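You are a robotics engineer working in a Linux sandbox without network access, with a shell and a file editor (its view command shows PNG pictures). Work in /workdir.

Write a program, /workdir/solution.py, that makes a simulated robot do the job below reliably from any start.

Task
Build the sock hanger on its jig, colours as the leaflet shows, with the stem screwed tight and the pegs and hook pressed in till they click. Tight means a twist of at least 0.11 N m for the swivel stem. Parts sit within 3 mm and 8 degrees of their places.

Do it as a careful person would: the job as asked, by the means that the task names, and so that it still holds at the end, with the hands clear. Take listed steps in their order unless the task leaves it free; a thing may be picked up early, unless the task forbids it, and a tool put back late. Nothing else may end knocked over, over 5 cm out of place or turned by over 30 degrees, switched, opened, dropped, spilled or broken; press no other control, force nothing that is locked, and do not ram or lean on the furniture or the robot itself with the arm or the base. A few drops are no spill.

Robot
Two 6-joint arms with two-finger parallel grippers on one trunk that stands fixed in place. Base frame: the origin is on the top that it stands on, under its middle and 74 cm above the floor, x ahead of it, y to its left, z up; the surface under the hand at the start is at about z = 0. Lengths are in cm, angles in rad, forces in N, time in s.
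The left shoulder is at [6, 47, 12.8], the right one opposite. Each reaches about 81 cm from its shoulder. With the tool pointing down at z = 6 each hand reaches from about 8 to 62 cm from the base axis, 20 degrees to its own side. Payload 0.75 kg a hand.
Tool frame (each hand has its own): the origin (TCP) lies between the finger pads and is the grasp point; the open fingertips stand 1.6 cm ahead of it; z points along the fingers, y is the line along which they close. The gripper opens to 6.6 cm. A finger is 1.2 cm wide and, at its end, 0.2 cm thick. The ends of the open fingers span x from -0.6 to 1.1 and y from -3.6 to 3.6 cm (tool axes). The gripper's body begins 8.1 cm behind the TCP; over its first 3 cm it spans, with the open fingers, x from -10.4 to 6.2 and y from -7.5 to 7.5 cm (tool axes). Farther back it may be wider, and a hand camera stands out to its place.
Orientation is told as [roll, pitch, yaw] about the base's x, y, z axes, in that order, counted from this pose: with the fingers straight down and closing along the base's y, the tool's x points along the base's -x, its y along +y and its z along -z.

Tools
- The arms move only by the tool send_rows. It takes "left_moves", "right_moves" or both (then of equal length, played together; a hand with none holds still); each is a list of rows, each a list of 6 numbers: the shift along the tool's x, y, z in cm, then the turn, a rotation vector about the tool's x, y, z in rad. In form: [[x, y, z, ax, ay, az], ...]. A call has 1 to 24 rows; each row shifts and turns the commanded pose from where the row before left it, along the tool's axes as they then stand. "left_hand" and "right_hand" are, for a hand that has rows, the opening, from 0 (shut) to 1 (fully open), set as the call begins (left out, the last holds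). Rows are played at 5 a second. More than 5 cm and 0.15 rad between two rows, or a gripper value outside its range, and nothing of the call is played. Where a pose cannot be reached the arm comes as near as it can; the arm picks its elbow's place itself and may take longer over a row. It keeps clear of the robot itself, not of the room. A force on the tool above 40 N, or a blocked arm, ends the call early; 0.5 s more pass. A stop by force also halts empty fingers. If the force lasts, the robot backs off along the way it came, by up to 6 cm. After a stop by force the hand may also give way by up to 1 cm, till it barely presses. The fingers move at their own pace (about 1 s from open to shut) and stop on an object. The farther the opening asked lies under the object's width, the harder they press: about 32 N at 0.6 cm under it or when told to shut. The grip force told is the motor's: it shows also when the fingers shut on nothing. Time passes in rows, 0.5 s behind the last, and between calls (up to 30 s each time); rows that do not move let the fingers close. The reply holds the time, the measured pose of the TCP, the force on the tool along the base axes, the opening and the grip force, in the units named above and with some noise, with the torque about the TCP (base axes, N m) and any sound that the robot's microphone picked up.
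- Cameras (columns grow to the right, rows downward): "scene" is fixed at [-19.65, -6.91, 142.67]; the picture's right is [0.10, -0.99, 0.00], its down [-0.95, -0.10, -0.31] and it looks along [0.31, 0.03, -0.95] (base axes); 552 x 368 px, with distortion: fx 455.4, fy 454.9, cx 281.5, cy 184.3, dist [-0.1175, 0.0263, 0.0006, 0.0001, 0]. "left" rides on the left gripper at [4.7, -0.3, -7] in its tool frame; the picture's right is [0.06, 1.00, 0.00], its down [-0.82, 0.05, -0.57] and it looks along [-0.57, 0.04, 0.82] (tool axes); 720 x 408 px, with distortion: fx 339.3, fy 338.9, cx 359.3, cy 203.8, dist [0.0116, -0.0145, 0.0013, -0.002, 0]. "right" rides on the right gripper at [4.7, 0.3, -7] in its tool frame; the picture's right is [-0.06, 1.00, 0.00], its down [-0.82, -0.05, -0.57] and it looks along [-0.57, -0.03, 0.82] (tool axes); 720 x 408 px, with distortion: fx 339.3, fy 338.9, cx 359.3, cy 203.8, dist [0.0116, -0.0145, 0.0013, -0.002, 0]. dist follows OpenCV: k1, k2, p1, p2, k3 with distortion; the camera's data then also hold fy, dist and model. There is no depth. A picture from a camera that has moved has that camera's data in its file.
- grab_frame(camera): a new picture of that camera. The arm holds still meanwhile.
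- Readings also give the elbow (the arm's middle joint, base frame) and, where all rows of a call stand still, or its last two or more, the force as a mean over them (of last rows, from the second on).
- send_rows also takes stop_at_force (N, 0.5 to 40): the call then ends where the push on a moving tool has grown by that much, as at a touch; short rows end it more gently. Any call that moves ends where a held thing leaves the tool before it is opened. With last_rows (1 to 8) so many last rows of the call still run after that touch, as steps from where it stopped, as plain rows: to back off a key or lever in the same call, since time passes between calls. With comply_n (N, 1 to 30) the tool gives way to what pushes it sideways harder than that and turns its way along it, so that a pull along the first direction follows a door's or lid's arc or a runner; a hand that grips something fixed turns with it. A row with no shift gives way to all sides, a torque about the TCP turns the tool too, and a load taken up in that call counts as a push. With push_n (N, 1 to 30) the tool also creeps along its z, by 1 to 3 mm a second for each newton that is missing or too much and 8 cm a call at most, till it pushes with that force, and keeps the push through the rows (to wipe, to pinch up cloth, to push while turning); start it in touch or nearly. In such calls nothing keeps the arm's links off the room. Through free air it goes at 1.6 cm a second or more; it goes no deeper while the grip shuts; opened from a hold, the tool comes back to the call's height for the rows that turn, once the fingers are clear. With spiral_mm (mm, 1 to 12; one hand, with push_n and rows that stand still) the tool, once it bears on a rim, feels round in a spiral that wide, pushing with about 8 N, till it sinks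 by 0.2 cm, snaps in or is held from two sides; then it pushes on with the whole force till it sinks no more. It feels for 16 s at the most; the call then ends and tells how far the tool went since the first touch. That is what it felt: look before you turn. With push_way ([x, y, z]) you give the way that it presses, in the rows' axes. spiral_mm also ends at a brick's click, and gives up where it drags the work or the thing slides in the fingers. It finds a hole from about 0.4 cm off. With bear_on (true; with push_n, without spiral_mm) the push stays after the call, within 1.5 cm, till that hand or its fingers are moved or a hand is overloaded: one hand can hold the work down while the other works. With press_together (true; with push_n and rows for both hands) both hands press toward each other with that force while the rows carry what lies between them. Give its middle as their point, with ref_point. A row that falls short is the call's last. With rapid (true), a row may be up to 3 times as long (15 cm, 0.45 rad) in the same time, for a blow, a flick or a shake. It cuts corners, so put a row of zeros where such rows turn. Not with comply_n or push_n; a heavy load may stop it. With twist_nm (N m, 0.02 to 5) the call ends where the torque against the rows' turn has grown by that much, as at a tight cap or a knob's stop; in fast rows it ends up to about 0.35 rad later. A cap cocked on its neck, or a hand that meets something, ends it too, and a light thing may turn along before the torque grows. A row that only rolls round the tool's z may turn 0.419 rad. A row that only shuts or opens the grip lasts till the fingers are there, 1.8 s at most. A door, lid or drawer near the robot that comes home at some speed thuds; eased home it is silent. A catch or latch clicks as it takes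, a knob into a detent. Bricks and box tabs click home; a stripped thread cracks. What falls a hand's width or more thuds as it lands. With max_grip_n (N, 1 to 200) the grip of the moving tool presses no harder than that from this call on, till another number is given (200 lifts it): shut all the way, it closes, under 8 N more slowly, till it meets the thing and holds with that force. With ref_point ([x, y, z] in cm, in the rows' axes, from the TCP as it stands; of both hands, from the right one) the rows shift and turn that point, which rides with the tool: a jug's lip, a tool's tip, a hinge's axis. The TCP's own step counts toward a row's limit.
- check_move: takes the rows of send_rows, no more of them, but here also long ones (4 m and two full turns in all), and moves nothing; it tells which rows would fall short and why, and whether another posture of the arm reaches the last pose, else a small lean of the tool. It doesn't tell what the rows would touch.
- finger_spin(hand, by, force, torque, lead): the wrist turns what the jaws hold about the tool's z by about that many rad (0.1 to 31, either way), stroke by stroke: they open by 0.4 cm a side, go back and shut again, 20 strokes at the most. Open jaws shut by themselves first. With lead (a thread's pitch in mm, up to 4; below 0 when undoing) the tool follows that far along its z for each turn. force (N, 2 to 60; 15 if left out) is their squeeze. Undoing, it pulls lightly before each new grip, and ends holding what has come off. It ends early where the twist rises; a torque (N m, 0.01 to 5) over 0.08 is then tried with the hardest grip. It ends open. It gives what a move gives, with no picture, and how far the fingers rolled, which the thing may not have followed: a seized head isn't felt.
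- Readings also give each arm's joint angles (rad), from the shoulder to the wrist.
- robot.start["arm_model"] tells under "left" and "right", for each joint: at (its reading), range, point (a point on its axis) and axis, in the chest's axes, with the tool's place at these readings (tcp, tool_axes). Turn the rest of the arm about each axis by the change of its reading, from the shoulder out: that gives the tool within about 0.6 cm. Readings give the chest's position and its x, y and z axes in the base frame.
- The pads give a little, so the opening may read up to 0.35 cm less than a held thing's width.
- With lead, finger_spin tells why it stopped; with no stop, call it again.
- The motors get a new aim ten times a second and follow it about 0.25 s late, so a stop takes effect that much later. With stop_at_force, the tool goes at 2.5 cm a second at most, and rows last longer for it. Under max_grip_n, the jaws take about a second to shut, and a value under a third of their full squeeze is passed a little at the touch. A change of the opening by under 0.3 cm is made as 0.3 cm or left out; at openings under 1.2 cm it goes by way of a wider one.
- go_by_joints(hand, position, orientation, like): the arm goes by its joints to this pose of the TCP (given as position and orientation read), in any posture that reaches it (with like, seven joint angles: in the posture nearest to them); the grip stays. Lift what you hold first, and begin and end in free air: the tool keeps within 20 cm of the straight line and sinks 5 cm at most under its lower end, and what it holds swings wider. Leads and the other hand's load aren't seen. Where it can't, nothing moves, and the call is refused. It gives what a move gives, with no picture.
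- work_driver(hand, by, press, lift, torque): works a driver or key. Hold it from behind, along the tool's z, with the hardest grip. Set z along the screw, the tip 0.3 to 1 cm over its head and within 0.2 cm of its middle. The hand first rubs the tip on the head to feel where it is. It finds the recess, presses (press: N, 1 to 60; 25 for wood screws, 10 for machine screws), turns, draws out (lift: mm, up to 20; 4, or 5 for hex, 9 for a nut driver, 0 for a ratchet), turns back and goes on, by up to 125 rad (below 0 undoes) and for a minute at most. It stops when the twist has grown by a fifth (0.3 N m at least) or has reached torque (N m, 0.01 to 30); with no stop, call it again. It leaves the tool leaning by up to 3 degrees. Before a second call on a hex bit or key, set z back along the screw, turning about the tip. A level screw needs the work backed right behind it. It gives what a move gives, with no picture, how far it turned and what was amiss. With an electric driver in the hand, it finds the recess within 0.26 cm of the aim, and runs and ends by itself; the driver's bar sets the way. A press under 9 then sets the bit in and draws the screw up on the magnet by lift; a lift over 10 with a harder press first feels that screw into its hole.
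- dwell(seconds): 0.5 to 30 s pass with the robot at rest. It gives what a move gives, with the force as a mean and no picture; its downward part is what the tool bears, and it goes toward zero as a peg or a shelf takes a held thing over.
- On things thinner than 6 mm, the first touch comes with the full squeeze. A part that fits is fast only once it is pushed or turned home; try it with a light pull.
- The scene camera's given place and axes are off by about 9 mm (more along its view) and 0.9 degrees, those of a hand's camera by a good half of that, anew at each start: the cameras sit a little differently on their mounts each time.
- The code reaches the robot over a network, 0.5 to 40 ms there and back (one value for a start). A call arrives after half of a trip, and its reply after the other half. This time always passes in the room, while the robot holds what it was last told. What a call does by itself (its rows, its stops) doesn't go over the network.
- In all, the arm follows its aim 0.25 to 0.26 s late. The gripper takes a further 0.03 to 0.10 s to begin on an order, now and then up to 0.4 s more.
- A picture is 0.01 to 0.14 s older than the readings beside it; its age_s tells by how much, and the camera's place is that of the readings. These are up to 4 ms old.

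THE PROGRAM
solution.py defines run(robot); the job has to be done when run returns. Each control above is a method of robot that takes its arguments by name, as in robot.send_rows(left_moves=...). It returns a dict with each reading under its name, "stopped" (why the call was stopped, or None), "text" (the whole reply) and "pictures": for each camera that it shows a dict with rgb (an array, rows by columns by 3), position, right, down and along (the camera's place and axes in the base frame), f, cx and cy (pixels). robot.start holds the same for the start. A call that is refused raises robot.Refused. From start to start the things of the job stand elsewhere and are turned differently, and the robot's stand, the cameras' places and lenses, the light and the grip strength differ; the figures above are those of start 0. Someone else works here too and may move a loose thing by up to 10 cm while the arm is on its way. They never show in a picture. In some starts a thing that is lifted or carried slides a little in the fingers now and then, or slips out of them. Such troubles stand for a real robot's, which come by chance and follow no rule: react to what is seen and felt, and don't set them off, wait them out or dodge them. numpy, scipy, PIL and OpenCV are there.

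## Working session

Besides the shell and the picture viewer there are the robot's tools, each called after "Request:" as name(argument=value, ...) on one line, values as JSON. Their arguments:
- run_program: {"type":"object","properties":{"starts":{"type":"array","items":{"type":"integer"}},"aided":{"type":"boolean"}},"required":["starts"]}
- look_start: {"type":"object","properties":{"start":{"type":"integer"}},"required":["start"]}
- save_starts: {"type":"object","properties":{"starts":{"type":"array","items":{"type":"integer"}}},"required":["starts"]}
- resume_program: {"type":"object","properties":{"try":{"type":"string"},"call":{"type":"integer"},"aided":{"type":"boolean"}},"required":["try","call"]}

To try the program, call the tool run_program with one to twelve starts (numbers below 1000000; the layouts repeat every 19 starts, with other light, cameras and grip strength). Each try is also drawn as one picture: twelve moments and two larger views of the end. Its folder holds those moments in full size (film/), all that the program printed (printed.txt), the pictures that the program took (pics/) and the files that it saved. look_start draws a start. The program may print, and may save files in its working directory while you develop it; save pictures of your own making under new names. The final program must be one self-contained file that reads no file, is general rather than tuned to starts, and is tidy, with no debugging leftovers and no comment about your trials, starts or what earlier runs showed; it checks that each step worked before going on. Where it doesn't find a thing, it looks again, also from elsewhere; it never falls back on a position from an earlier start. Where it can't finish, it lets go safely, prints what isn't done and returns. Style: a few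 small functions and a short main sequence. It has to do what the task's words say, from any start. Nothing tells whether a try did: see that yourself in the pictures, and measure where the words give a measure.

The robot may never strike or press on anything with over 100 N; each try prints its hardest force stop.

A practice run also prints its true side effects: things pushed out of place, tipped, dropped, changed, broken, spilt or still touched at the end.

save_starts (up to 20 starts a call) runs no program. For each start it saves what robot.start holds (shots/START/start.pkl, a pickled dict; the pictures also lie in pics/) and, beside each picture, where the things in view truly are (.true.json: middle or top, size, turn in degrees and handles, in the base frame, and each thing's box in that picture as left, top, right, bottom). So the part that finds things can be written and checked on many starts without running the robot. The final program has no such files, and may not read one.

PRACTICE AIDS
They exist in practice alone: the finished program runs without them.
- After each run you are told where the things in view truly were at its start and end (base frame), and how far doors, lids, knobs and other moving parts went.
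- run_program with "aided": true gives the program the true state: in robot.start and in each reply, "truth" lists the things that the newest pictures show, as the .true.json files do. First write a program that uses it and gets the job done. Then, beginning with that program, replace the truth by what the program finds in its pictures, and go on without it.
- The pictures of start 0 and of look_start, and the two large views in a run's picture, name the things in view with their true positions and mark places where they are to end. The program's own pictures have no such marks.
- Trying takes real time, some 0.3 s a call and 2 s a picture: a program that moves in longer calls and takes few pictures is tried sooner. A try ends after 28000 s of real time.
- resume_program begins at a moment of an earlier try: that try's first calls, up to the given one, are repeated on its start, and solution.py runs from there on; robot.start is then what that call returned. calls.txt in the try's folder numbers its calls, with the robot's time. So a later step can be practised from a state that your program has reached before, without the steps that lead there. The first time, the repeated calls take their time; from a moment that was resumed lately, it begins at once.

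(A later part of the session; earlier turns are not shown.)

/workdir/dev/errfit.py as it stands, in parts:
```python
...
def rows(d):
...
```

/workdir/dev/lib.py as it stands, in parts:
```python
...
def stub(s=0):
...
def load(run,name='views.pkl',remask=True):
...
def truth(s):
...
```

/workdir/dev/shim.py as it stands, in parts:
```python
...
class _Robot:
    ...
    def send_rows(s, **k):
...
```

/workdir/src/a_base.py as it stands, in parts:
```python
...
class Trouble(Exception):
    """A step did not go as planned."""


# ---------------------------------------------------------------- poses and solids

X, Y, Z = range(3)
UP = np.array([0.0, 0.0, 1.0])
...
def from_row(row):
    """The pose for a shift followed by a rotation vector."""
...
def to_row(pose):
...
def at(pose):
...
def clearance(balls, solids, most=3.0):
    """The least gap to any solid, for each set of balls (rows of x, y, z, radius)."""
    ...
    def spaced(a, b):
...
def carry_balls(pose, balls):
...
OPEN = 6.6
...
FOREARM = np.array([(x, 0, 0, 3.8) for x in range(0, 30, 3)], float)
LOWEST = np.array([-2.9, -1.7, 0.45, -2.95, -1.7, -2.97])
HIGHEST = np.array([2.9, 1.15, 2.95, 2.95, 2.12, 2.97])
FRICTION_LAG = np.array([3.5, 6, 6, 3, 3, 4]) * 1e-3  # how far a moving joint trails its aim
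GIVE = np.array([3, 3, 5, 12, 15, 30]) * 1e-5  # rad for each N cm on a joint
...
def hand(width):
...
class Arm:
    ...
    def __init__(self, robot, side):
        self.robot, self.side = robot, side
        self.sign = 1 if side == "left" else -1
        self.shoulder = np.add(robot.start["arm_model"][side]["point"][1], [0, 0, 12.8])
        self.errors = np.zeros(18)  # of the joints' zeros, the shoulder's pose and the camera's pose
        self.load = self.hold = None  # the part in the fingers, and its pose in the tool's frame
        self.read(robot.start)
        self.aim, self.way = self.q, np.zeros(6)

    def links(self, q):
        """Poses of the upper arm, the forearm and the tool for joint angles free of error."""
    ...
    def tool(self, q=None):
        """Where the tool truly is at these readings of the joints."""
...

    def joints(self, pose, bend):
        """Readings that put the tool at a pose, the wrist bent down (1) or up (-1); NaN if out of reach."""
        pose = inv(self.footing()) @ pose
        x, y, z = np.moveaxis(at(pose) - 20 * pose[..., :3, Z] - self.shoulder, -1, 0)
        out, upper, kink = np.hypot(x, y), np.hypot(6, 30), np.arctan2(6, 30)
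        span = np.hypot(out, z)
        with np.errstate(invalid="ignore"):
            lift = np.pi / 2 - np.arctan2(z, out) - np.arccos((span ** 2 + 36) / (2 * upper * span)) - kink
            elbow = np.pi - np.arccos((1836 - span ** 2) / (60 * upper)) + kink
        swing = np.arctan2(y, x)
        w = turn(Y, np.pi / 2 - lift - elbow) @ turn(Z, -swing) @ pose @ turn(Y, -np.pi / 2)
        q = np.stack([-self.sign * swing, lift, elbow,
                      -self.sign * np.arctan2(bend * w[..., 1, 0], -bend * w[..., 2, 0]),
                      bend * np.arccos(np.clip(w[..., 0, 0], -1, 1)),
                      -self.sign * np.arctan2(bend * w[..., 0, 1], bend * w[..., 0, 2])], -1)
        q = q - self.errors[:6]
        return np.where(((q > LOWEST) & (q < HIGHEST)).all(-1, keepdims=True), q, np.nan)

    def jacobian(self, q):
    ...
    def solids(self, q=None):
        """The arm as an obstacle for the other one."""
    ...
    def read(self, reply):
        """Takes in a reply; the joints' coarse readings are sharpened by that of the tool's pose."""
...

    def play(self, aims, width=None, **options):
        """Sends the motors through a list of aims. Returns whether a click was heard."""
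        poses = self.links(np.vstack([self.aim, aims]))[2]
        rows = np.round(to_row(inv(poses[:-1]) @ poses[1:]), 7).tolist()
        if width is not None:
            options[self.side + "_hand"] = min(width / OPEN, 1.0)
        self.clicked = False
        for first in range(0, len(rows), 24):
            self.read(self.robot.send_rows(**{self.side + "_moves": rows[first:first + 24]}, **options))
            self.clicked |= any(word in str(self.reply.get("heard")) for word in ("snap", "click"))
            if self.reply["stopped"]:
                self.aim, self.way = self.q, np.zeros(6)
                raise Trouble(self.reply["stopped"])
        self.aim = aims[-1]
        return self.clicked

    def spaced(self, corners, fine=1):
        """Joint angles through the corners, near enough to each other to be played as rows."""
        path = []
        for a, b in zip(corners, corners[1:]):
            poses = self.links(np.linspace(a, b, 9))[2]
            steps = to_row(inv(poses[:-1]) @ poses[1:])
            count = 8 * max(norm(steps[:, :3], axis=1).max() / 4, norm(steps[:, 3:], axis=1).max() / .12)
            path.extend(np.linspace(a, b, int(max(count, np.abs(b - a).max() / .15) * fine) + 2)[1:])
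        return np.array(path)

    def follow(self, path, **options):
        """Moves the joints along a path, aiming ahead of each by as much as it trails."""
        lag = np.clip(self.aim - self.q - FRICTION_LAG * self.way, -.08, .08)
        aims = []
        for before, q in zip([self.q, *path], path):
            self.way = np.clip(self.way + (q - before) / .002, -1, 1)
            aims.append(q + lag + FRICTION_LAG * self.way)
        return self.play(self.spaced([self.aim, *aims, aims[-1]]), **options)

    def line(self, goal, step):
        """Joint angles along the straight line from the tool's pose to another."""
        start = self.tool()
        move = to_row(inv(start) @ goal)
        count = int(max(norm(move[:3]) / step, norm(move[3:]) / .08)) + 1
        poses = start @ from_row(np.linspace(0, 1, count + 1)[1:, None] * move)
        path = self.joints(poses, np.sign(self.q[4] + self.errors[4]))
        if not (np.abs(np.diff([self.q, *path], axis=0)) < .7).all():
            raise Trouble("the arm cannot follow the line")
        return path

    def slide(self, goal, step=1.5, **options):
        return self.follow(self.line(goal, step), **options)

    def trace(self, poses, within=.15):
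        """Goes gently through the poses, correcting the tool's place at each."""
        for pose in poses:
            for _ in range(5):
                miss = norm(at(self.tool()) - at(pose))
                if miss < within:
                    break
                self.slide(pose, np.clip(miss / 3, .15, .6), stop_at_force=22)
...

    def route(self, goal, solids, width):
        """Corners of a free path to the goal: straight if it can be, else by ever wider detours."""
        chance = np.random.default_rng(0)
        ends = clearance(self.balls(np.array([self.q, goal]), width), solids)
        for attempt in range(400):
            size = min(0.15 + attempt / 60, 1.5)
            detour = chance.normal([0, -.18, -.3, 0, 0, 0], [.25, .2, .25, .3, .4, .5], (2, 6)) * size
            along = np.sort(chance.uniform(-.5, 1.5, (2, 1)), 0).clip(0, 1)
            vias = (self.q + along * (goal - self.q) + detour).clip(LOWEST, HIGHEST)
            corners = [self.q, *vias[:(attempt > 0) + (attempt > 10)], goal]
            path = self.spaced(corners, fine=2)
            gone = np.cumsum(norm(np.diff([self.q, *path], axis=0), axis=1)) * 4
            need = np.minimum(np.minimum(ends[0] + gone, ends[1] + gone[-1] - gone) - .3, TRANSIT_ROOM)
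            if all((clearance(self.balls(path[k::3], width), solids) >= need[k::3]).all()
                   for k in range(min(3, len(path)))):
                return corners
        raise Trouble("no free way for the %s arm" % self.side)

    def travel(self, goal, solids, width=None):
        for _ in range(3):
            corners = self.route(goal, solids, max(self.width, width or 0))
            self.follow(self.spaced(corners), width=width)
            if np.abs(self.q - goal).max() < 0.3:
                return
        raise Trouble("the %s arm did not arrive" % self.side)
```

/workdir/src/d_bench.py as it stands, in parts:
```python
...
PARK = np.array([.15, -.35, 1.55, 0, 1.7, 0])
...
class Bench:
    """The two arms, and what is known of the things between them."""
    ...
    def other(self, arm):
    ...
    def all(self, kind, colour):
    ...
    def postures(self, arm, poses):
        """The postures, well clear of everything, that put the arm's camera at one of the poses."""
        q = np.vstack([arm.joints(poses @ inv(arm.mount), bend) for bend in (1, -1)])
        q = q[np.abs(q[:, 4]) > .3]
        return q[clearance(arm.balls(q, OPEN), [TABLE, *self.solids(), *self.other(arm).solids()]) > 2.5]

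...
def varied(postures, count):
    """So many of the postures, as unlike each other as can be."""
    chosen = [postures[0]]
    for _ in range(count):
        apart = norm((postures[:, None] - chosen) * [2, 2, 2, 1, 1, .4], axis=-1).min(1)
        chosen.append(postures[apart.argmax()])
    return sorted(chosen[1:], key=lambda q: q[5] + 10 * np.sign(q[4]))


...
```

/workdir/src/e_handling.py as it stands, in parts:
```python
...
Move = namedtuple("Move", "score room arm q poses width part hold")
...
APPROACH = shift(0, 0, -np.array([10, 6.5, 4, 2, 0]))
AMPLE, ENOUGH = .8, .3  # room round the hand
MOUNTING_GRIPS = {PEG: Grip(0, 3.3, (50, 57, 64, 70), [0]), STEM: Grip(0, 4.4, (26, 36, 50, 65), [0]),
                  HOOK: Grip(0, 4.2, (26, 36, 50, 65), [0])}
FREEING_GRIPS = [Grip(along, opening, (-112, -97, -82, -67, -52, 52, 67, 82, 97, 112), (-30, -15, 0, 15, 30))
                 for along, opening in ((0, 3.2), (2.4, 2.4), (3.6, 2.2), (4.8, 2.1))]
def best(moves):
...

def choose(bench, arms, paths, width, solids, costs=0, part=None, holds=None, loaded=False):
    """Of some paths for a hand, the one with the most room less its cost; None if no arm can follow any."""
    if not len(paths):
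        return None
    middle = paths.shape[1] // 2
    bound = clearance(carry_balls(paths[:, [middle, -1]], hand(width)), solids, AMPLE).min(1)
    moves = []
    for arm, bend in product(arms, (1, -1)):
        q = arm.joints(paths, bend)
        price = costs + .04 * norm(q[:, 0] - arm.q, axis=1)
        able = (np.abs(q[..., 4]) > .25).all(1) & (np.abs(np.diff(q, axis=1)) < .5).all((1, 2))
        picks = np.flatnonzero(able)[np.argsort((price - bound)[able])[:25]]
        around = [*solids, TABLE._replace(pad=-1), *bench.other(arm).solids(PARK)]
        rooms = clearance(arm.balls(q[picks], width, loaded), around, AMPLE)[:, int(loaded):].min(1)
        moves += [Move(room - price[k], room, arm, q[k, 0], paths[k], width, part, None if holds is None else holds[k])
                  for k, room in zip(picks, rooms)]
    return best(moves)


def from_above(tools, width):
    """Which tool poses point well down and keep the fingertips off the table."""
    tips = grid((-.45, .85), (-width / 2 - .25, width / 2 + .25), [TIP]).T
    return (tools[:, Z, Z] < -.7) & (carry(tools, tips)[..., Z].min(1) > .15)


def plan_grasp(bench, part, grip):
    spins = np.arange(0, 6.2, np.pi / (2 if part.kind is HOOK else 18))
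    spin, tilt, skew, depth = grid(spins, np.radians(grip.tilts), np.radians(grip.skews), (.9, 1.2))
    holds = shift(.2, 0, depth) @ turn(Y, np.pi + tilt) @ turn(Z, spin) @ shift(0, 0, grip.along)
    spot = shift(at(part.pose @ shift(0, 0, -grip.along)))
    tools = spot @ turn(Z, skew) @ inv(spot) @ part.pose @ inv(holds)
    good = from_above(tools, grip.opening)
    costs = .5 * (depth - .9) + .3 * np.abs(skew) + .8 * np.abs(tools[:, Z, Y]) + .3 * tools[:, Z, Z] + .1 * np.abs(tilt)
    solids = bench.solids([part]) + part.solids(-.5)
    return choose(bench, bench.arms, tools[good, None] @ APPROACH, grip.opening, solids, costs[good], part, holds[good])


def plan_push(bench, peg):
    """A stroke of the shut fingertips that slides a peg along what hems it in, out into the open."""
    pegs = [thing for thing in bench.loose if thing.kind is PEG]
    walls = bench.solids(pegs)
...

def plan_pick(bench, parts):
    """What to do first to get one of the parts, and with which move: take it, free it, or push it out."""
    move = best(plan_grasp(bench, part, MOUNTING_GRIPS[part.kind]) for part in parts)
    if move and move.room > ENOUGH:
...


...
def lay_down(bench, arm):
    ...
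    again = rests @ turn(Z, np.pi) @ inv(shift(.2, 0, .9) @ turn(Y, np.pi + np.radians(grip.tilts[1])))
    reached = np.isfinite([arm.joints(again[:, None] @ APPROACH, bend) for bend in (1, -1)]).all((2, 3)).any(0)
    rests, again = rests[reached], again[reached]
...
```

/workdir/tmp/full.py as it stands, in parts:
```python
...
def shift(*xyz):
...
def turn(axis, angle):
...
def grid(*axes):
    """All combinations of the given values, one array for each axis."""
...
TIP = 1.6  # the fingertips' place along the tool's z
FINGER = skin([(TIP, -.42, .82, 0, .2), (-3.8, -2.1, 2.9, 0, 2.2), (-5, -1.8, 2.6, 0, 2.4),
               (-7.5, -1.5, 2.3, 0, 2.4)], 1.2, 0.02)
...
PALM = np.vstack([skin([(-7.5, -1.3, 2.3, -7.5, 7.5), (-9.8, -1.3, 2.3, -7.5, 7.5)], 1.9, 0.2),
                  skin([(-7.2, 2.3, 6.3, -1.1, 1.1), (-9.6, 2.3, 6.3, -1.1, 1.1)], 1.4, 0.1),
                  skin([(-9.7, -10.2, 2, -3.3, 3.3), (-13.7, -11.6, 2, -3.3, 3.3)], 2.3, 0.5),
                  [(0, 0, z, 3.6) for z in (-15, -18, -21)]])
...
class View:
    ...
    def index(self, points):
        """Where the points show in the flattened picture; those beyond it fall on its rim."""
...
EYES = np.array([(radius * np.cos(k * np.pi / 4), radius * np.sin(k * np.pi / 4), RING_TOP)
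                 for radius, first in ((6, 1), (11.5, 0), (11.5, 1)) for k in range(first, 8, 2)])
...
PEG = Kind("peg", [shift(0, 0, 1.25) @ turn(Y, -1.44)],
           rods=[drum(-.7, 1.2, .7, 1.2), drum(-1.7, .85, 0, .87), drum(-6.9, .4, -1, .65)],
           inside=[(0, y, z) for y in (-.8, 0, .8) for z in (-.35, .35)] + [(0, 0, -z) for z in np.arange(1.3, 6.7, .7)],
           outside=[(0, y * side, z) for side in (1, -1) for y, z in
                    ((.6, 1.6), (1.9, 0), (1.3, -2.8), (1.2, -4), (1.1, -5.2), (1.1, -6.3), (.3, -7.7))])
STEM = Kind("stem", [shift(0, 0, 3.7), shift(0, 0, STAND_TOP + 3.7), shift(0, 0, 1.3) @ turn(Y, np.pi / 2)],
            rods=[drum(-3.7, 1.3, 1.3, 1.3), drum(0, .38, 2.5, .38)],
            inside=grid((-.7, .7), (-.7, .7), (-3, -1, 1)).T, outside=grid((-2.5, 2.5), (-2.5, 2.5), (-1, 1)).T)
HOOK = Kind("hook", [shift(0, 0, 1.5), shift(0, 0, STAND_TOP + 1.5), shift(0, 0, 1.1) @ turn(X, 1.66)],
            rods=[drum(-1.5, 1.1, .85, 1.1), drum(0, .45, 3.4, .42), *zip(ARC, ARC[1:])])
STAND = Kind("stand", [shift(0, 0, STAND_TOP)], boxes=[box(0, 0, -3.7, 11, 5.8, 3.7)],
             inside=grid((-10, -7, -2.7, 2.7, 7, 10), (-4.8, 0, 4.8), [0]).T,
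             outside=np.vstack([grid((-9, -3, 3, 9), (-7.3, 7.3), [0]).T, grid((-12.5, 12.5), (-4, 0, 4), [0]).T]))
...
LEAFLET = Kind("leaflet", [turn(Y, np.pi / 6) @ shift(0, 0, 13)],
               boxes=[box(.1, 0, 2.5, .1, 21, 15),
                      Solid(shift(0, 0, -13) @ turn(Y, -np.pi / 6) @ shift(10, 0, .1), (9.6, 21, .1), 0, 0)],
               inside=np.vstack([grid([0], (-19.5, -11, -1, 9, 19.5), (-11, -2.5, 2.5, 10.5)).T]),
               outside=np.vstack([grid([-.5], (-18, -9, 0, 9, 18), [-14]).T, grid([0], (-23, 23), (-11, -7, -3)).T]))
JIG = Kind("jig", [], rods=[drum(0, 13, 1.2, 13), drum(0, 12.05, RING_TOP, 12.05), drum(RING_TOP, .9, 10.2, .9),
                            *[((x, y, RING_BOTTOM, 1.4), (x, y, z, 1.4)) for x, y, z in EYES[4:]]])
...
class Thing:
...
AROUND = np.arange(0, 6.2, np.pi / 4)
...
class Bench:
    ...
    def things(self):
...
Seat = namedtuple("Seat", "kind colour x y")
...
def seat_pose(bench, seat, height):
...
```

View /workdir/tmp/a.png

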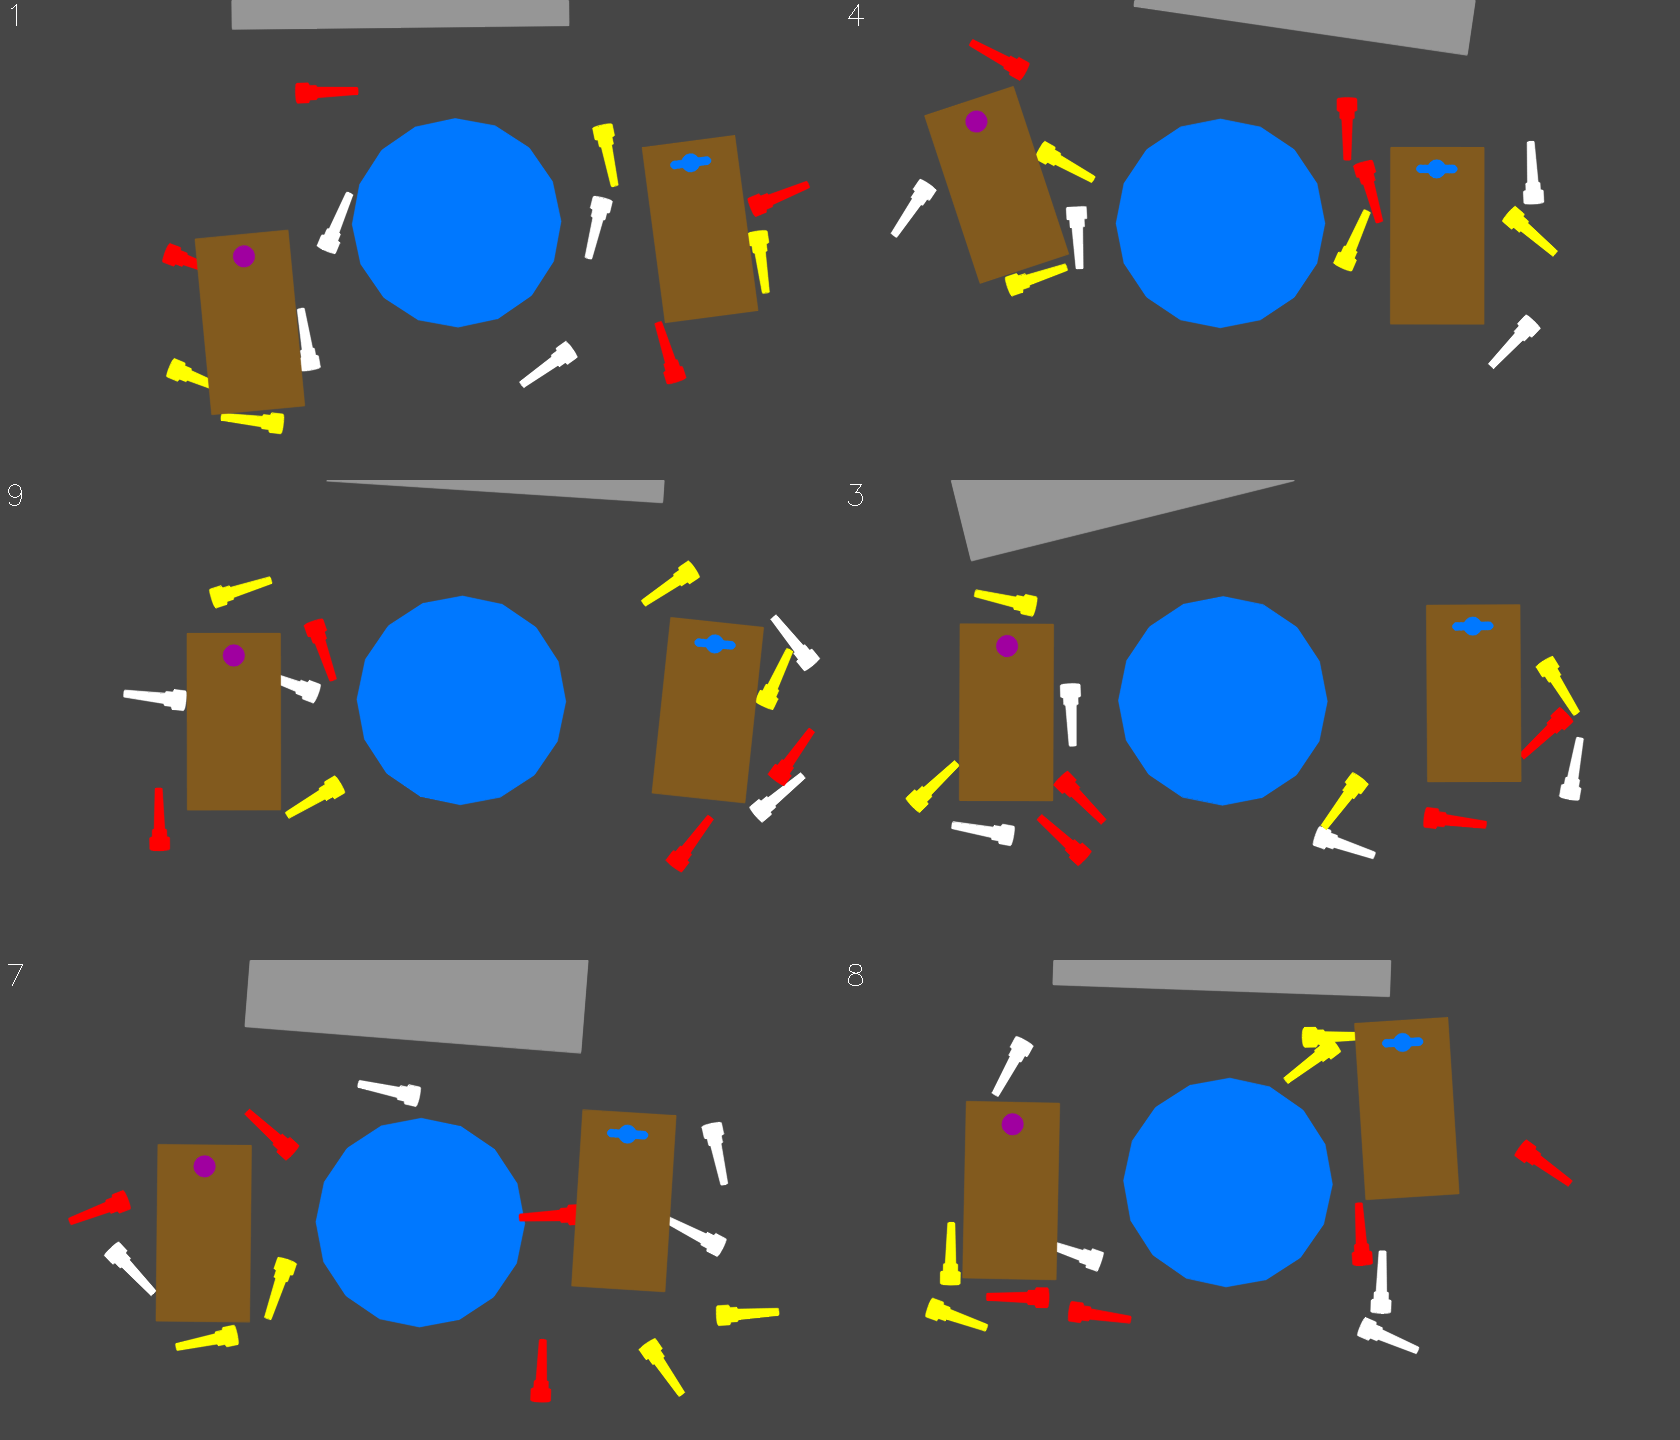

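View /workdir/start0/pics/000_scene.png

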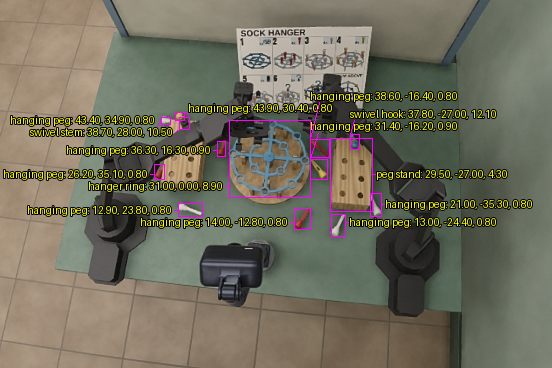

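```bash
cd /workdir; cp -r src tmp/src_023; python - <<'EOF'
import re
p='src/a_base.py';s=open(p).read()
def rep(a,b,n=1):
    global s
    assert s.count(a)>=1,a
    s=s.replace(a,b)
rep("""LOWEST = np.array([-2.9, -1.7, 0.45, -2.95, -1.7, -2.97])""","""LOWEST = np.array([-2.9, -1.7, 0.45, -2.95, 0.35, -2.97])  # the wrist stays bent one way""")
rep("""FRICTION_LAG = np.array([3.5, 6, 6, 3, 3, 4]) * 1e-3  # how far a moving joint trails its aim""","""DEAD_BAND = np.array([5, 8, 7, 2.5, 1.7, 4]) * 1e-3  # how far friction makes each joint trail its aim""")
rep("""        self.aim, self.way = self.q, np.zeros(6)

    def links""","""        self.aim, self.sag = self.q, np.zeros(6)

    def links""")
rep('''    def joints(self, pose, bend):
        """Readings that put the tool at a pose, the wrist bent down (1) or up (-1); NaN if out of reach."""''','''    def joints(self, pose):
        """Readings that put the tool at a pose; NaN if it is out of reach."""''')
rep("""        q = np.stack([-self.sign * swing, lift, elbow,
                      -self.sign * np.arctan2(bend * w[..., 1, 0], -bend * w[..., 2, 0]),
                      bend * np.arccos(np.clip(w[..., 0, 0], -1, 1)),
                      -self.sign * np.arctan2(bend * w[..., 0, 1], bend * w[..., 0, 2])], -1)
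        q = q - self.errors[:6]
        return np.where(((q > LOWEST) & (q < HIGHEST)).all(-1, keepdims=True), q, np.nan)
""","""        q = np.stack([-self.sign * swing, lift, elbow, -self.sign * np.arctan2(w[..., 1, 0], -w[..., 2, 0]),
                      np.arccos(w[..., 0, 0].clip(-1, 1)), -self.sign * np.arctan2(w[..., 0, 1], w[..., 0, 2])], -1)
        q = q - self.errors[:6]
        return np.where(((q > LOWEST - slack) & (q < HIGHEST + slack)).all(-1, keepdims=True), q, np.nan)
""")
rep("def joints(self, pose):","def joints(self, pose, slack=0):")
a=s.index("    def play(self");b=s.index("    def route(self")
s=s[:a]+'''    def spaced(self, corners, fine=1):
        """Joint angles through the corners, near enough to each other to be played as rows."""
        path = []
        for a, b in zip(corners, corners[1:]):
            poses = self.links(np.linspace(a, b, 9))[2]
            steps = to_row(inv(poses[:-1]) @ poses[1:])
            count = 8 * max(norm(steps[:, :3], axis=1).max() / 4, norm(steps[:, 3:], axis=1).max() / .12)
            path.extend(np.linspace(a, b, int(max(count, np.abs(b - a).max() / .15) * fine) + 2)[1:])
        return np.array(path)

    def play(self, aims, width=None, **options):
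        """Sends the motors through a list of aims. Returns whether a click was heard."""
        aims, self.clicked = self.spaced([self.aim, *aims]), False
        if width is not None:
            options[self.side + "_hand"] = min(width / OPEN, 1.0)
        for part in np.split(aims, range(24, len(aims), 24)):
            poses = self.links(np.vstack([self.aim, part]))[2]
            options[self.side + "_moves"] = np.round(to_row(inv(poses[:-1]) @ poses[1:]), 7).tolist()
            self.read(self.robot.send_rows(**options))
            self.clicked |= any(word in str(self.reply.get("heard")) for word in ("snap", "click"))
            self.aim = part[-1]
            if self.reply["stopped"] or "now the measured" in self.reply["text"] or norm(self.aim - self.q) > .4:
                self.aim = self.q
                raise Stopped(self.reply["stopped"] or "the %s arm did not follow" % self.side)
        return self.clicked

    def follow(self, path, **options):
        """Moves the joints along a path, aiming beyond it by their sag and their friction; and learns the sag."""
        start, way, aims = self.q, np.zeros(6), []
        for before, q in zip([start, *path], path):
            way = np.clip(way + (q - before) / .002, -1, 1)
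            aims.append(q + self.sag + DEAD_BAND * way)
        self.play([*aims, aims[-1]], **options)
        lag, gone = self.aim - self.q - self.sag, norm(path[-1] - start)
        change = np.where(np.abs(self.q - start) > .003, lag - DEAD_BAND * way, lag - lag.clip(-DEAD_BAND, DEAD_BAND))
        self.sag = self.sag + np.clip(min(.6 + gone, 1) * change, -.004 - .1 * gone, .004 + .1 * gone)

    def slide(self, goal, step=1.5, **options):
        self.follow(self.line(goal, step), **options)

    def line(self, goal, step):
        """Joint angles along the straight line from the tool's pose to another."""
        start = self.tool()
        move = to_row(inv(start) @ goal)
        count = int(max(norm(move[:3]) / step, norm(move[3:]) / .08)) + 1
        path = self.joints(start @ from_row(np.linspace(0, 1, count + 1)[1:, None] * move), slack=.07)
        if not (np.abs(np.diff([self.q, *path], axis=0)) < .7).all():
            raise Trouble("the %s arm cannot follow the line" % self.side)
        return path

    def trace(self, poses, within=.2):
        """Goes gently through the poses, correcting the tool's place at each."""
        for pose in poses:
            misses = [norm(at(self.tool()) - at(pose))]
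            while len(misses) < 2 or misses[-1] > within and len(misses) < 6:
                self.slide(pose, np.clip(misses[-1] / 3, .15, .6), stop_at_force=22)
                misses.append(norm(at(self.tool()) - at(pose)))
                if len(misses) > 3 and min(misses[-3:]) > .55:
                    raise Trouble("something is in the way of the %s hand" % self.side)

    def press(self, goal):
        """Pushes straight down to the goal, then ever harder. Returns whether it clicked, and how far short it was."""
        path = self.line(goal, .3) + self.sag
        give = GIVE * (-UP @ goal[:3, :3] @ self.jacobian(path[-1])[:3])
        clicked = self.play(path + np.linspace(3, 8, len(path))[:, None] * give)
        for force in range(12, 53, 4):
            last, clicked = clicked, self.play([path[-1] + force * give] * 2) or clicked
            if last or self.reply[self.side + "_wrist_force"][Z] > 36:
                break
        short = (self.tool() - goal)[Z, 3]
        self.play([self.q + self.sag] * 2)
        return clicked, short

    def grip(self, width, **options):
        self.play([self.aim] * 2, width, **options)

'''+s[b:]
a=s.index("    def travel(self")
s=s[:a]+'''    def travel(self, goal, solids, width=None):
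        self.follow(self.spaced(self.route(goal, solids, max(self.width, width or 0))), width=width)
'''
rep('''    """A step did not go as planned."""
''','''    """A step did not go as planned."""


class Stopped(Trouble):
    """The robot ended a move early."""
''')
open(p,'w').write(s)

p='src/d_bench.py';s=open(p).read()
rep("""        q = np.vstack([arm.joints(poses @ inv(arm.mount), bend) for bend in (1, -1)])
        q = q[np.abs(q[:, 4]) > .3]
""","""        q = arm.joints(poses @ inv(arm.mount))
        q = q[np.isfinite(q[:, 0])]
""")
rep("key=lambda q: q[5] + 10 * np.sign(q[4]))","key=lambda q: q[5])")
open(p,'w').write(s)

p='src/e_handling.py';s=open(p).read()
a=s.index("    middle = paths.shape[1] // 2");b=s.index("def from_above")
s=s[:a]+'''    moves = []
    for arm in arms:
        q = arm.joints(paths)
        able = np.flatnonzero((np.abs(np.diff(q, axis=1)) < .5).all((1, 2)))
        price = (costs + .04 * norm(q[:, 0] - arm.q, axis=1))[able]
        balls = carry_balls(arm.hold, arm.load.kind.balls) if loaded else hand(width)
        bound = clearance(carry_balls(paths[able][:, 1:] if loaded else paths[able][:, [2, -1]], balls), solids, AMPLE).min(1)
        picks = np.argsort(price - bound)[:40]
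        around = [*solids, *bench.other(arm).solids(PARK)]
        rooms = clearance(arm.balls(q[able[picks]], width, loaded), around, AMPLE)[:, int(loaded):].min(1)
        moves += [Move(room - cost, room, arm, q[k, 0], paths[k], width, part, None if holds is None else holds[k])
                  for k, cost, room in zip(able[picks], price[picks], rooms)]
    return best(moves)


'''+s[b:]
rep("np.isfinite([arm.joints(again[:, None] @ APPROACH, bend) for bend in (1, -1)]).all((2, 3)).any(0)","np.isfinite(arm.joints(again[:, None] @ APPROACH)).all((1, 2))")
open(p,'w').write(s)
EOF
cat > dev/t_plan3.py <<'EOF'
exec(open('dev/lib.py').read())
K={k.name:k for k in (PEG,STEM,HOOK,STAND,LEAFLET)}
def mk(s):
    b=Bench(stub(0));th,b.ring=pickle.load(open(f'tmp/things{s}.pkl','rb'));b.loose=[Thing(K[k],c,P) for k,c,P in th];b.unseen=[];b.fixed.append(Thing(JIG,None,b.ring))
    for a in b.arms: a.q=PARK
    return b
SEATS=[Seat(PEG,c,*EYES[4*i+k][:2]) for i,c in enumerate(('red','white','yellow')) for k in range(4)]+[Seat(STEM,'black',0,0),Seat(HOOK,'blue',0,0)]
if __name__=='__main__' and sys.argv[0].endswith('t_plan3.py'):
  for s in map(int,sys.argv[1:]):
    b=mk(s);pegs=[t for t in b.loose if t.kind is PEG];rest=[t for t in b.loose if t.kind is not PEG]
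    for p in pegs:
        out=[]
        for full in (0,1):
            b.loose=rest+[p];b.placed={x:Thing(PEG,x.colour,seat_pose(b,x,9.1)) for x in SEATS[:12*full]}
            f=lambda m: -9 if m is None else m.room
            t=f(plan_grasp(b,p,MOUNTING_GRIPS[PEG]))
            if t>.5: out.append(None);continue
            fr=f(best(plan_grasp(b,p,g) for g in FREEING_GRIPS))
            out.append((t,fr,f(plan_push(b,p))) if fr<.5 else None)
        if any(out): print(s,p,at(p.pose)[:2],*[np.array(o) for o in out],flush=True)
EOF
(OMP_NUM_THREADS=1 python dev/t_plan3.py 0 1 2 3 4 5 > tmp/o1 & OMP_NUM_THREADS=1 python dev/t_plan3.py 6 7 8 9 10 11 > tmp/o2; wait); cat tmp/o1 tmp/o2
```

```text
0 yellow peg [ 41.97 -28.92] [-0.69 -0.68  0.78] [-0.69 -0.68  0.78]
0 yellow peg [ 28.89 -18.17] [-0.6  0.4  0.8] [-0.6   0.4   0.22]
1 yellow peg [ 34.28 -42.22] [-0.69 -0.6  -0.44] [-0.69 -0.6  -0.44]
1 yellow peg [11.15 18.02] [-0.69 -0.71  0.37] [-0.69 -0.71  0.37]
1 white peg [18.66 13.85] [-0.68 -0.6  -0.41] [-0.68 -0.6  -0.41]
2 yellow peg [ 21.01 -28.43] [0.3  0.47 0.8 ] [0.3  0.47 0.8 ]
2 white peg [53.74 -1.06] [-9.    0.43 -0.22] [-9.    0.18 -0.22]
2 white peg [43.02 22.39] None [-0.6   0.41  0.8 ]
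3 white peg [37.71 23.76] [-0.7  -0.59 -0.09] [-0.7  -0.59 -0.29]
4 red peg [ 42.94 -13.02] [-0.59 -0.03  0.8 ] [-0.59 -0.08  0.29]
4 yellow peg [28.47 30.79] [-0.72 -0.7  -0.69] [-0.72 -0.7  -0.69]
4 white peg [37.41 22.98] [-0.26 -0.22  0.53] [-0.26 -0.22 -0.08]
5 red peg [ 47.51 -38.71] [-0.68  0.48  0.8 ] [-0.68  0.48  0.8 ]
6 yellow peg [ 37.17 -14.11] [-0.64  0.17  0.8 ] [-0.64  0.17  0.8 ]
7 yellow peg [25.77 16.9 ] [0.24 0.39 0.8 ] [0.26 0.39 0.8 ]
7 yellow peg [17.06 23.76] [-0.71 -0.09 -0.2 ] [-0.71 -0.09 -0.2 ]
8 red peg [21.85 27.33] [-0.68  0.13  0.8 ] [-0.68  0.13  0.8 ]
8 yellow peg [24.32 38.77] [-2.39  0.02  0.8 ] [-2.39  0.02  0.8 ]
8 yellow peg [54.39 -6.21] [-9.   -0.27  0.3 ] [-9.   -0.27  0.3 ]
9 yellow peg [ 36.56 -43.26] [-0.71 -0.6  -0.47] [-0.71 -0.6  -0.47]
11 red peg [18.12 38.43] [-0.28  0.48 -0.66] [-0.28  0.48 -0.66]
11 yellow peg [36.73 23.01] None [-0.62  0.49  0.8 ]
```

```bash
cd /workdir; python - <<'EOF'
def rep(a,b):
    global s
    assert s.count(a)>=1,a
    s=s.replace(a,b)
def cut(a,b,new):
    global s
    i=s.index(a);j=s.index(b,i);s=s[:i]+new+s[j:]
p='src/e_handling.py';s=open(p).read()
cut("def choose(","def plan_pick(",'''def choose(bench, arms, paths, width, solids, costs=0, part=None, holds=None, loaded=False):
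    """Of some paths for a hand, the one with the most room less its cost; None if no arm can follow any."""
    shape, moves, steps = hand(width), [], paths.shape[1] - loaded
    lowest = (paths[:, -1, Z, :3] @ shape[:, :3].T - shape[:, 3]).min(1) + paths[:, -1, Z, 3]
    for arm in arms:
        q, around = arm.joints(paths), [*solids, *bench.other(arm).solids(PARK)]
        able = np.flatnonzero((np.abs(np.diff(q, axis=1)) < .5).all((1, 2)) & (lowest > .13))
        price = costs + .04 * norm(q[:, 0] - arm.q, axis=1)
        rooms, checked = np.full(len(q), AMPLE), np.zeros(len(q), int)
        while len(able):  # only the paths that may still win are checked further, from their ends back
            top = able[np.argsort((price - rooms)[able])[:60]]
            if checked[top[0]] == steps:
                k = top[0]
                hold = None if holds is None else holds[k]
                moves.append(Move(rooms[k] - price[k], rooms[k], arm, q[k, 0], paths[k], width, part, hold))
                break
            top = top[checked[top] < steps]
            checked[top] += 1
            balls = arm.balls(q[top, -checked[top]], width, loaded)
            rooms[top] = np.minimum(rooms[top], clearance(balls, around, AMPLE))
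    return best(moves)


def plan_grasp(bench, part, grip):
    spins = np.arange(0, 6.2, np.pi / (2 if part.kind is HOOK else 18))
    spin, tilt, skew, depth = grid(spins, np.radians(grip.tilts), np.radians(grip.skews), (.9, 1.2))
    holds = shift(.2, 0, depth) @ turn(Y, np.pi + tilt) @ turn(Z, spin) @ shift(0, 0, grip.along)
    spot = shift(at(part.pose @ shift(0, 0, -grip.along)))
    tools = spot @ turn(Z, skew) @ inv(spot) @ part.pose @ inv(holds)
    good = tools[:, Z, Z] < -.7 + .3 * (part.pose[Z, Z] > .9)
    costs = .5 * (depth - .9) + .3 * np.abs(skew) + .8 * np.abs(tools[:, Z, Y]) + .3 * tools[:, Z, Z] + .1 * np.abs(tilt)
    solids = bench.solids([part]) + part.solids(-.8)
    return choose(bench, bench.arms, tools[good, None] @ APPROACH, grip.opening, solids, costs[good], part, holds[good])


def plan_push(bench, peg):
    """A stroke of the shut fingertips that slides a peg along what hems it in, out into the open."""
    pegs = [thing for thing in bench.loose if thing.kind is PEG]
    walls = bench.solids(pegs)
    heading, stroke = grid(np.r_[-1.6:-.3:.3, -.2:.25:.1, .4:1.7:.3], (4, 7, 10, 13))
    ways = shift(at(peg.pose)) @ turn(Z, heading + np.arctan2(-peg.pose[Y, Z], -peg.pose[X, Z]))
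    steps = np.linspace(0, 1, 8)[:, None, None] * stroke[:, None] * ways[:, :3, X]
    rooms = clearance(carry_balls(shift(steps + .3 * UP) @ peg.pose, peg.kind.balls), walls)
    gain = clearance(np.c_[at(peg.pose) + steps[-1], 0 * stroke][:, None], walls, 4) + 2 * rooms[-1]
    free = np.flatnonzero(rooms.min(0) > min(rooms[0, 0], 0) - .25)
    k, facing, lean, rake = grid(free, AROUND[::2], np.arange(-.6, .7, .15), (-.3, 0, .3))
    k = k.astype(int)
    starts = ways[k] @ shift(-1.6 - .8 * np.abs(np.sin(heading[k])) - .5 * np.abs(np.cos(facing)), 0, -.55)
    tools = starts @ turn(X, lean) @ turn(Y, np.pi + rake) @ turn(Z, facing) @ shift(-.2, 0, -TIP)
    strokes = shift(np.array([.4, .75, 1.1])[:, None] * steps[-1][k, None]) @ tools[:, None]
    good = clearance(carry_balls(tools, hand(0)[:2 * len(FINGER)]), [s for other in pegs for s in other.solids()]) > .15
    paths = np.concatenate([tools[:, None] @ APPROACH, strokes], 1)
    costs = (.01 * stroke - .08 * gain)[k] + .1 * np.hypot(lean, rake)
    return choose(bench, bench.arms, paths[good], 0, walls, costs[good], peg)


''')
open(p,'w').write(s)
EOF
time (OMP_NUM_THREADS=1 python dev/t_plan3.py 0 1 2 3 4 5 > tmp/o1 & OMP_NUM_THREADS=1 python dev/t_plan3.py 6 7 8 9 10 11 > tmp/o2; wait); cat tmp/o1 tmp/o2
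```

```text
0 yellow peg [ 41.97 -28.92] [-0.69 -0.68  0.8 ] [-0.69 -0.68  0.8 ]
0 yellow peg [ 28.89 -18.17] [-0.6  0.4  0.8] [-0.6   0.4   0.32]
1 yellow peg [ 34.28 -42.22] [-0.69 -0.6   0.63] [-0.69 -0.6   0.63]
1 yellow peg [11.15 18.02] [-0.69 -0.71  0.8 ] [-0.69 -0.71  0.8 ]
1 white peg [18.66 13.85] [-0.68 -0.6   0.8 ] [-0.68 -0.6   0.8 ]
2 yellow peg [ 21.01 -28.43] [0.3  0.47 0.8 ] [0.3  0.47 0.8 ]
3 white peg [37.71 23.76] [-0.7  -0.59  0.03] [-0.7  -0.59  0.13]
4 red peg [ 42.94 -13.02] [-0.59 -0.03  0.8 ] [-0.59 -0.08  0.21]
4 yellow peg [28.47 30.79] [-0.72 -0.7   0.8 ] [-0.72 -0.7   0.8 ]
4 white peg [37.41 22.98] [-0.26 -0.22  0.75] [-0.26 -0.22  0.39]
6 yellow peg [ 37.17 -14.11] [-0.64  0.17  0.8 ] [-0.64  0.17  0.8 ]
7 yellow peg [25.77 16.9 ] [0.24 0.39 0.8 ] [0.26 0.39 0.8 ]
7 yellow peg [17.06 23.76] [-0.71 -0.25  0.78] [-0.71 -0.25  0.78]
8 red peg [21.85 27.33] [-0.68  0.13  0.8 ] [-0.68  0.13  0.8 ]
8 yellow peg [24.32 38.77] [-2.39  0.02  0.8 ] [-2.39  0.02  0.8 ]
8 yellow peg [54.39 -6.21] [-9.   -0.27 -9.  ] [-9.   -0.27 -9.  ]
9 yellow peg [ 36.56 -43.26] [-0.71 -0.13  0.15] [-0.71 -0.13  0.15]
11 red peg [18.12 38.43] [-0.28  0.48 -0.45] [-0.28  0.48 -0.45]
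real	0m40.101s
user	1m9.614s
sys	0m0.590s
```

```bash
cd /workdir; cat >> dev/t_plan3.py <<'EOF'
def why(b,m,loaded=False):
    if m is None: print('none');return
    q=m.arm.joints(m.poses);B=m.arm.balls(q,m.width,loaded);n=len(FINGER)
    print(m.arm.side,'room %.2f'%m.room,'end',at(m.poses[-1]),'z',m.poses[-1][:3,2],'y',m.poses[-1][:3,1],'q',q[-1])
    for t in b.things():
        if t is m.part: continue
        c=np.array([clearance(B[:,s],t.solids()) for s in (slice(0,2*n),slice(2*n,2*n+len(PALM)),slice(2*n+len(PALM),None))])
        if c.min()<.8: print('   ',t,at(t.pose),'fingers/palm/arm',c.min(1),'pose',c.min(0).argmin())
EOF
cat > dev/t_tmp.py <<'EOF'
exec(open('dev/t_plan3.py').read())
for s,xy in ((8,(54.4,-6.2)),(3,(37.7,23.8)),(9,(36.6,-43.3))):
    b=mk(s);p=min(b.loose,key=lambda t:norm(at(t.pose)[:2]-xy));b.loose=[t for t in b.loose if t.kind is not PEG]+[p];print(s,at(b.ring),at(p.pose),p.pose[:3,2])
    for g in FREEING_GRIPS: why(b,plan_grasp(b,p,g))
    why(b,plan_push(b,p))
EOF
OMP_NUM_THREADS=1 python dev/t_tmp.py
```

```text
8 [36.24  4.06  0.  ] [54.39 -6.21  0.08] [-0.02  0.97 -0.23]
none
none
right room -0.53 end [54.31 -9.76  2.1 ] z [ 0.08  0.19 -0.98] y [-0.94 -0.31 -0.14] q [ 0.62  0.94  0.77  0.11  1.26 -1.3 ]
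    blue hook [ 53.75 -17.76   8.9 ] fingers/palm/arm [ 0.26 -0.25  2.85] pose 4
    wood stand [ 45.48 -18.3    7.4 ] fingers/palm/arm [-0.53  0.47  3.  ] pose 3
right room -0.27 end [ 54.07 -10.77   2.3 ] z [ 0.39 -0.25 -0.89] y [0.89 0.33 0.3 ] q [ 0.8   0.96  0.78 -0.49  1.32  2.17]
    blue hook [ 53.75 -17.76   8.9 ] fingers/palm/arm [ 3.   -0.25  3.  ] pose 4
    wood stand [ 45.48 -18.3    7.4 ] fingers/palm/arm [-0.11 -0.27  3.  ] pose 4
none
3 [36.44  4.7   0.  ] [37.71 23.76  1.25] [0.99 0.04 0.13]
left room -0.59 end [37.91 23.76  2.15] z [-0.01 -0.   -1.  ] y [-0.04  1.    0.  ] q [0.63 0.32 1.87 0.01 0.96 0.66]
    wood stand [35.02 31.75  7.4 ] fingers/palm/arm [-0.59  2.04  3.  ] pose 4
left room -0.60 end [35.54 23.67  1.84] z [-0.01 -0.   -1.  ] y [-0.04  1.    0.  ] q [0.67 0.28 1.95 0.01 0.93 0.7 ]
    None jig [36.44  4.7   0.  ] fingers/palm/arm [2.48 0.77 3.  ] pose 4
    wood stand [35.02 31.75  7.4 ] fingers/palm/arm [-0.6   1.72  3.  ] pose 4
left room -0.61 end [34.65 23.63  1.88] z [-0.27 -0.01 -0.96] y [-0.04  1.    0.  ] q [0.6  0.38 1.81 0.17 1.18 0.55]
    None jig [36.44  4.7   0.  ] fingers/palm/arm [2.59 0.21 3.  ] pose 4
    wood stand [35.02 31.75  7.4 ] fingers/palm/arm [-0.61  0.94  3.  ] pose 4
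left room -0.61 end [33.16 23.57  1.82] z [-0.01 -0.   -1.  ] y [-0.04  1.    0.  ] q [0.71 0.23 2.02 0.01 0.9  0.75]
    None jig [36.44  4.7   0.  ] fingers/palm/arm [2.83 0.76 3.  ] pose 4
    wood stand [35.02 31.75  7.4 ] fingers/palm/arm [-0.61  1.71  3.  ] pose 4
left room 0.03 end [25.94 21.84  2.28] z [-0.02  0.15 -0.99] y [-0.14  0.98  0.15] q [ 0.94  0.19  2.07 -0.08  1.02  1.13]
    None jig [36.44  4.7   0.  ] fingers/palm/arm [2.29 0.03 3.  ] pose 4
    wood stand [35.02 31.75  7.4 ] fingers/palm/arm [0.16 2.63 3.  ] pose 4
9 [36.51 -5.12  0.  ] [ 36.56 -43.26   1.25] [-0.9   0.42  0.13]
right room -0.69 end [ 36.52 -43.24   2.17] z [ 0.24 -0.11 -0.96] y [0.42 0.91 0.  ] q [ 0.23 -0.02  2.39 -0.31  0.58  0.9 ]
    wood stand [ 35.28 -35.92   7.4 ] fingers/palm/arm [-0.69 -0.08  3.  ] pose 1
right room -0.60 end [ 38.89 -44.35   1.84] z [ 0.01 -0.   -1.  ] y [0.42 0.91 0.  ] q [ 0.08  0.15  2.14 -0.01  0.84  0.52]
    blue hook [ 43.56 -36.81   8.9 ] fingers/palm/arm [ 2.82 -0.3   3.  ] pose 3
    wood stand [ 35.28 -35.92   7.4 ] fingers/palm/arm [-0.6   1.48  3.  ] pose 4
right room -0.13 end [ 39.95 -45.     1.96] z [ 0.04  0.17 -0.99] y [0.19 0.97 0.17] q [-0.04  0.16  2.13  0.23  0.83 -0.  ]
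    wood stand [ 35.28 -35.92   7.4 ] fingers/palm/arm [-0.13  2.39  3.  ] pose 4
right room -0.62 end [ 41.05 -45.34   1.83] z [ 0.01 -0.   -1.  ] y [0.42 0.91 0.  ] q [ 0.05  0.2   2.06 -0.01  0.87  0.49]
    blue hook [ 43.56 -36.81   8.9 ] fingers/palm/arm [ 2.96 -0.4   3.  ] pose 2
    wood stand [ 35.28 -35.92   7.4 ] fingers/palm/arm [-0.62  1.47  3.  ] pose 4
right room 0.15 end [ 48.36 -46.56   2.23] z [ 0.07  0.29 -0.96] y [0.22 0.93 0.3 ] q [-0.13  0.38  1.8   0.37  0.96 -0.11]
    wood stand [ 35.28 -35.92   7.4 ] fingers/palm/arm [0.21 2.64 3.  ] pose 4
```

```bash
cd /workdir; cat > dev/t_tmp.py <<'EOF'
exec(open('dev/lib.py').read())
for s in range(19):
    T=truth(s);P=[t for t in T if t['name'].endswith('peg')]
    print(s,len(P),[(t['centre'],t['tilt']) for t in P if t['centre'][2]>1.0 or not 80<t['tilt']<87])
print([ (t['name'],t['centre'],t.get('tilt')) for t in truth(8)])
EOF
OMP_NUM_THREADS=1 python dev/t_tmp.py
```

```text
0 12 []
1 11 []
2 12 []
3 12 []
4 12 []
5 12 []
6 12 []
7 11 [([32.0, -16.6, 1.4], 89)]
8 12 []
9 12 []
10 12 []
11 10 []
12 11 []
13 12 []
14 12 []
15 12 [([44.9, 30.1, 1.0], 79)]
16 11 []
17 12 [([33.7, 39.3, 1.1], 87)]
18 12 []
[('hanging peg', [26.9, 24.2, 1.0], 85), ('hanging peg', [24.0, -14.6, 0.8], 82), ('hanging peg', [49.6, 32.3, 0.8], 82), ('hanging peg', [17.0, -15.7, 0.8], 82), ('hanging peg', [54.1, -7.4, 1.0], 81), ('hanging peg', [18.5, 38.4, 0.8], 82), ('hanging peg', [50.7, -4.5, 0.9], 83), ('hanging peg', [26.5, 39.4, 0.8], 82), ('hanging peg', [19.1, 20.7, 0.8], 82), ('hanging peg', [38.8, -34.5, 0.8], 82), ('hanging peg', [21.2, 30.9, 0.8], 82), ('hanging peg', [29.8, -11.7, 0.8], 82), ('swivel stem', [42.8, 32.0, 10.5], 0), ('swivel hook', [53.9, -16.5, 12.1], 0), ('hanger ring', [36.0, 5.0, 8.9], 0), ('peg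 stand', [45.6, -17.2, 4.3], 0)]
```

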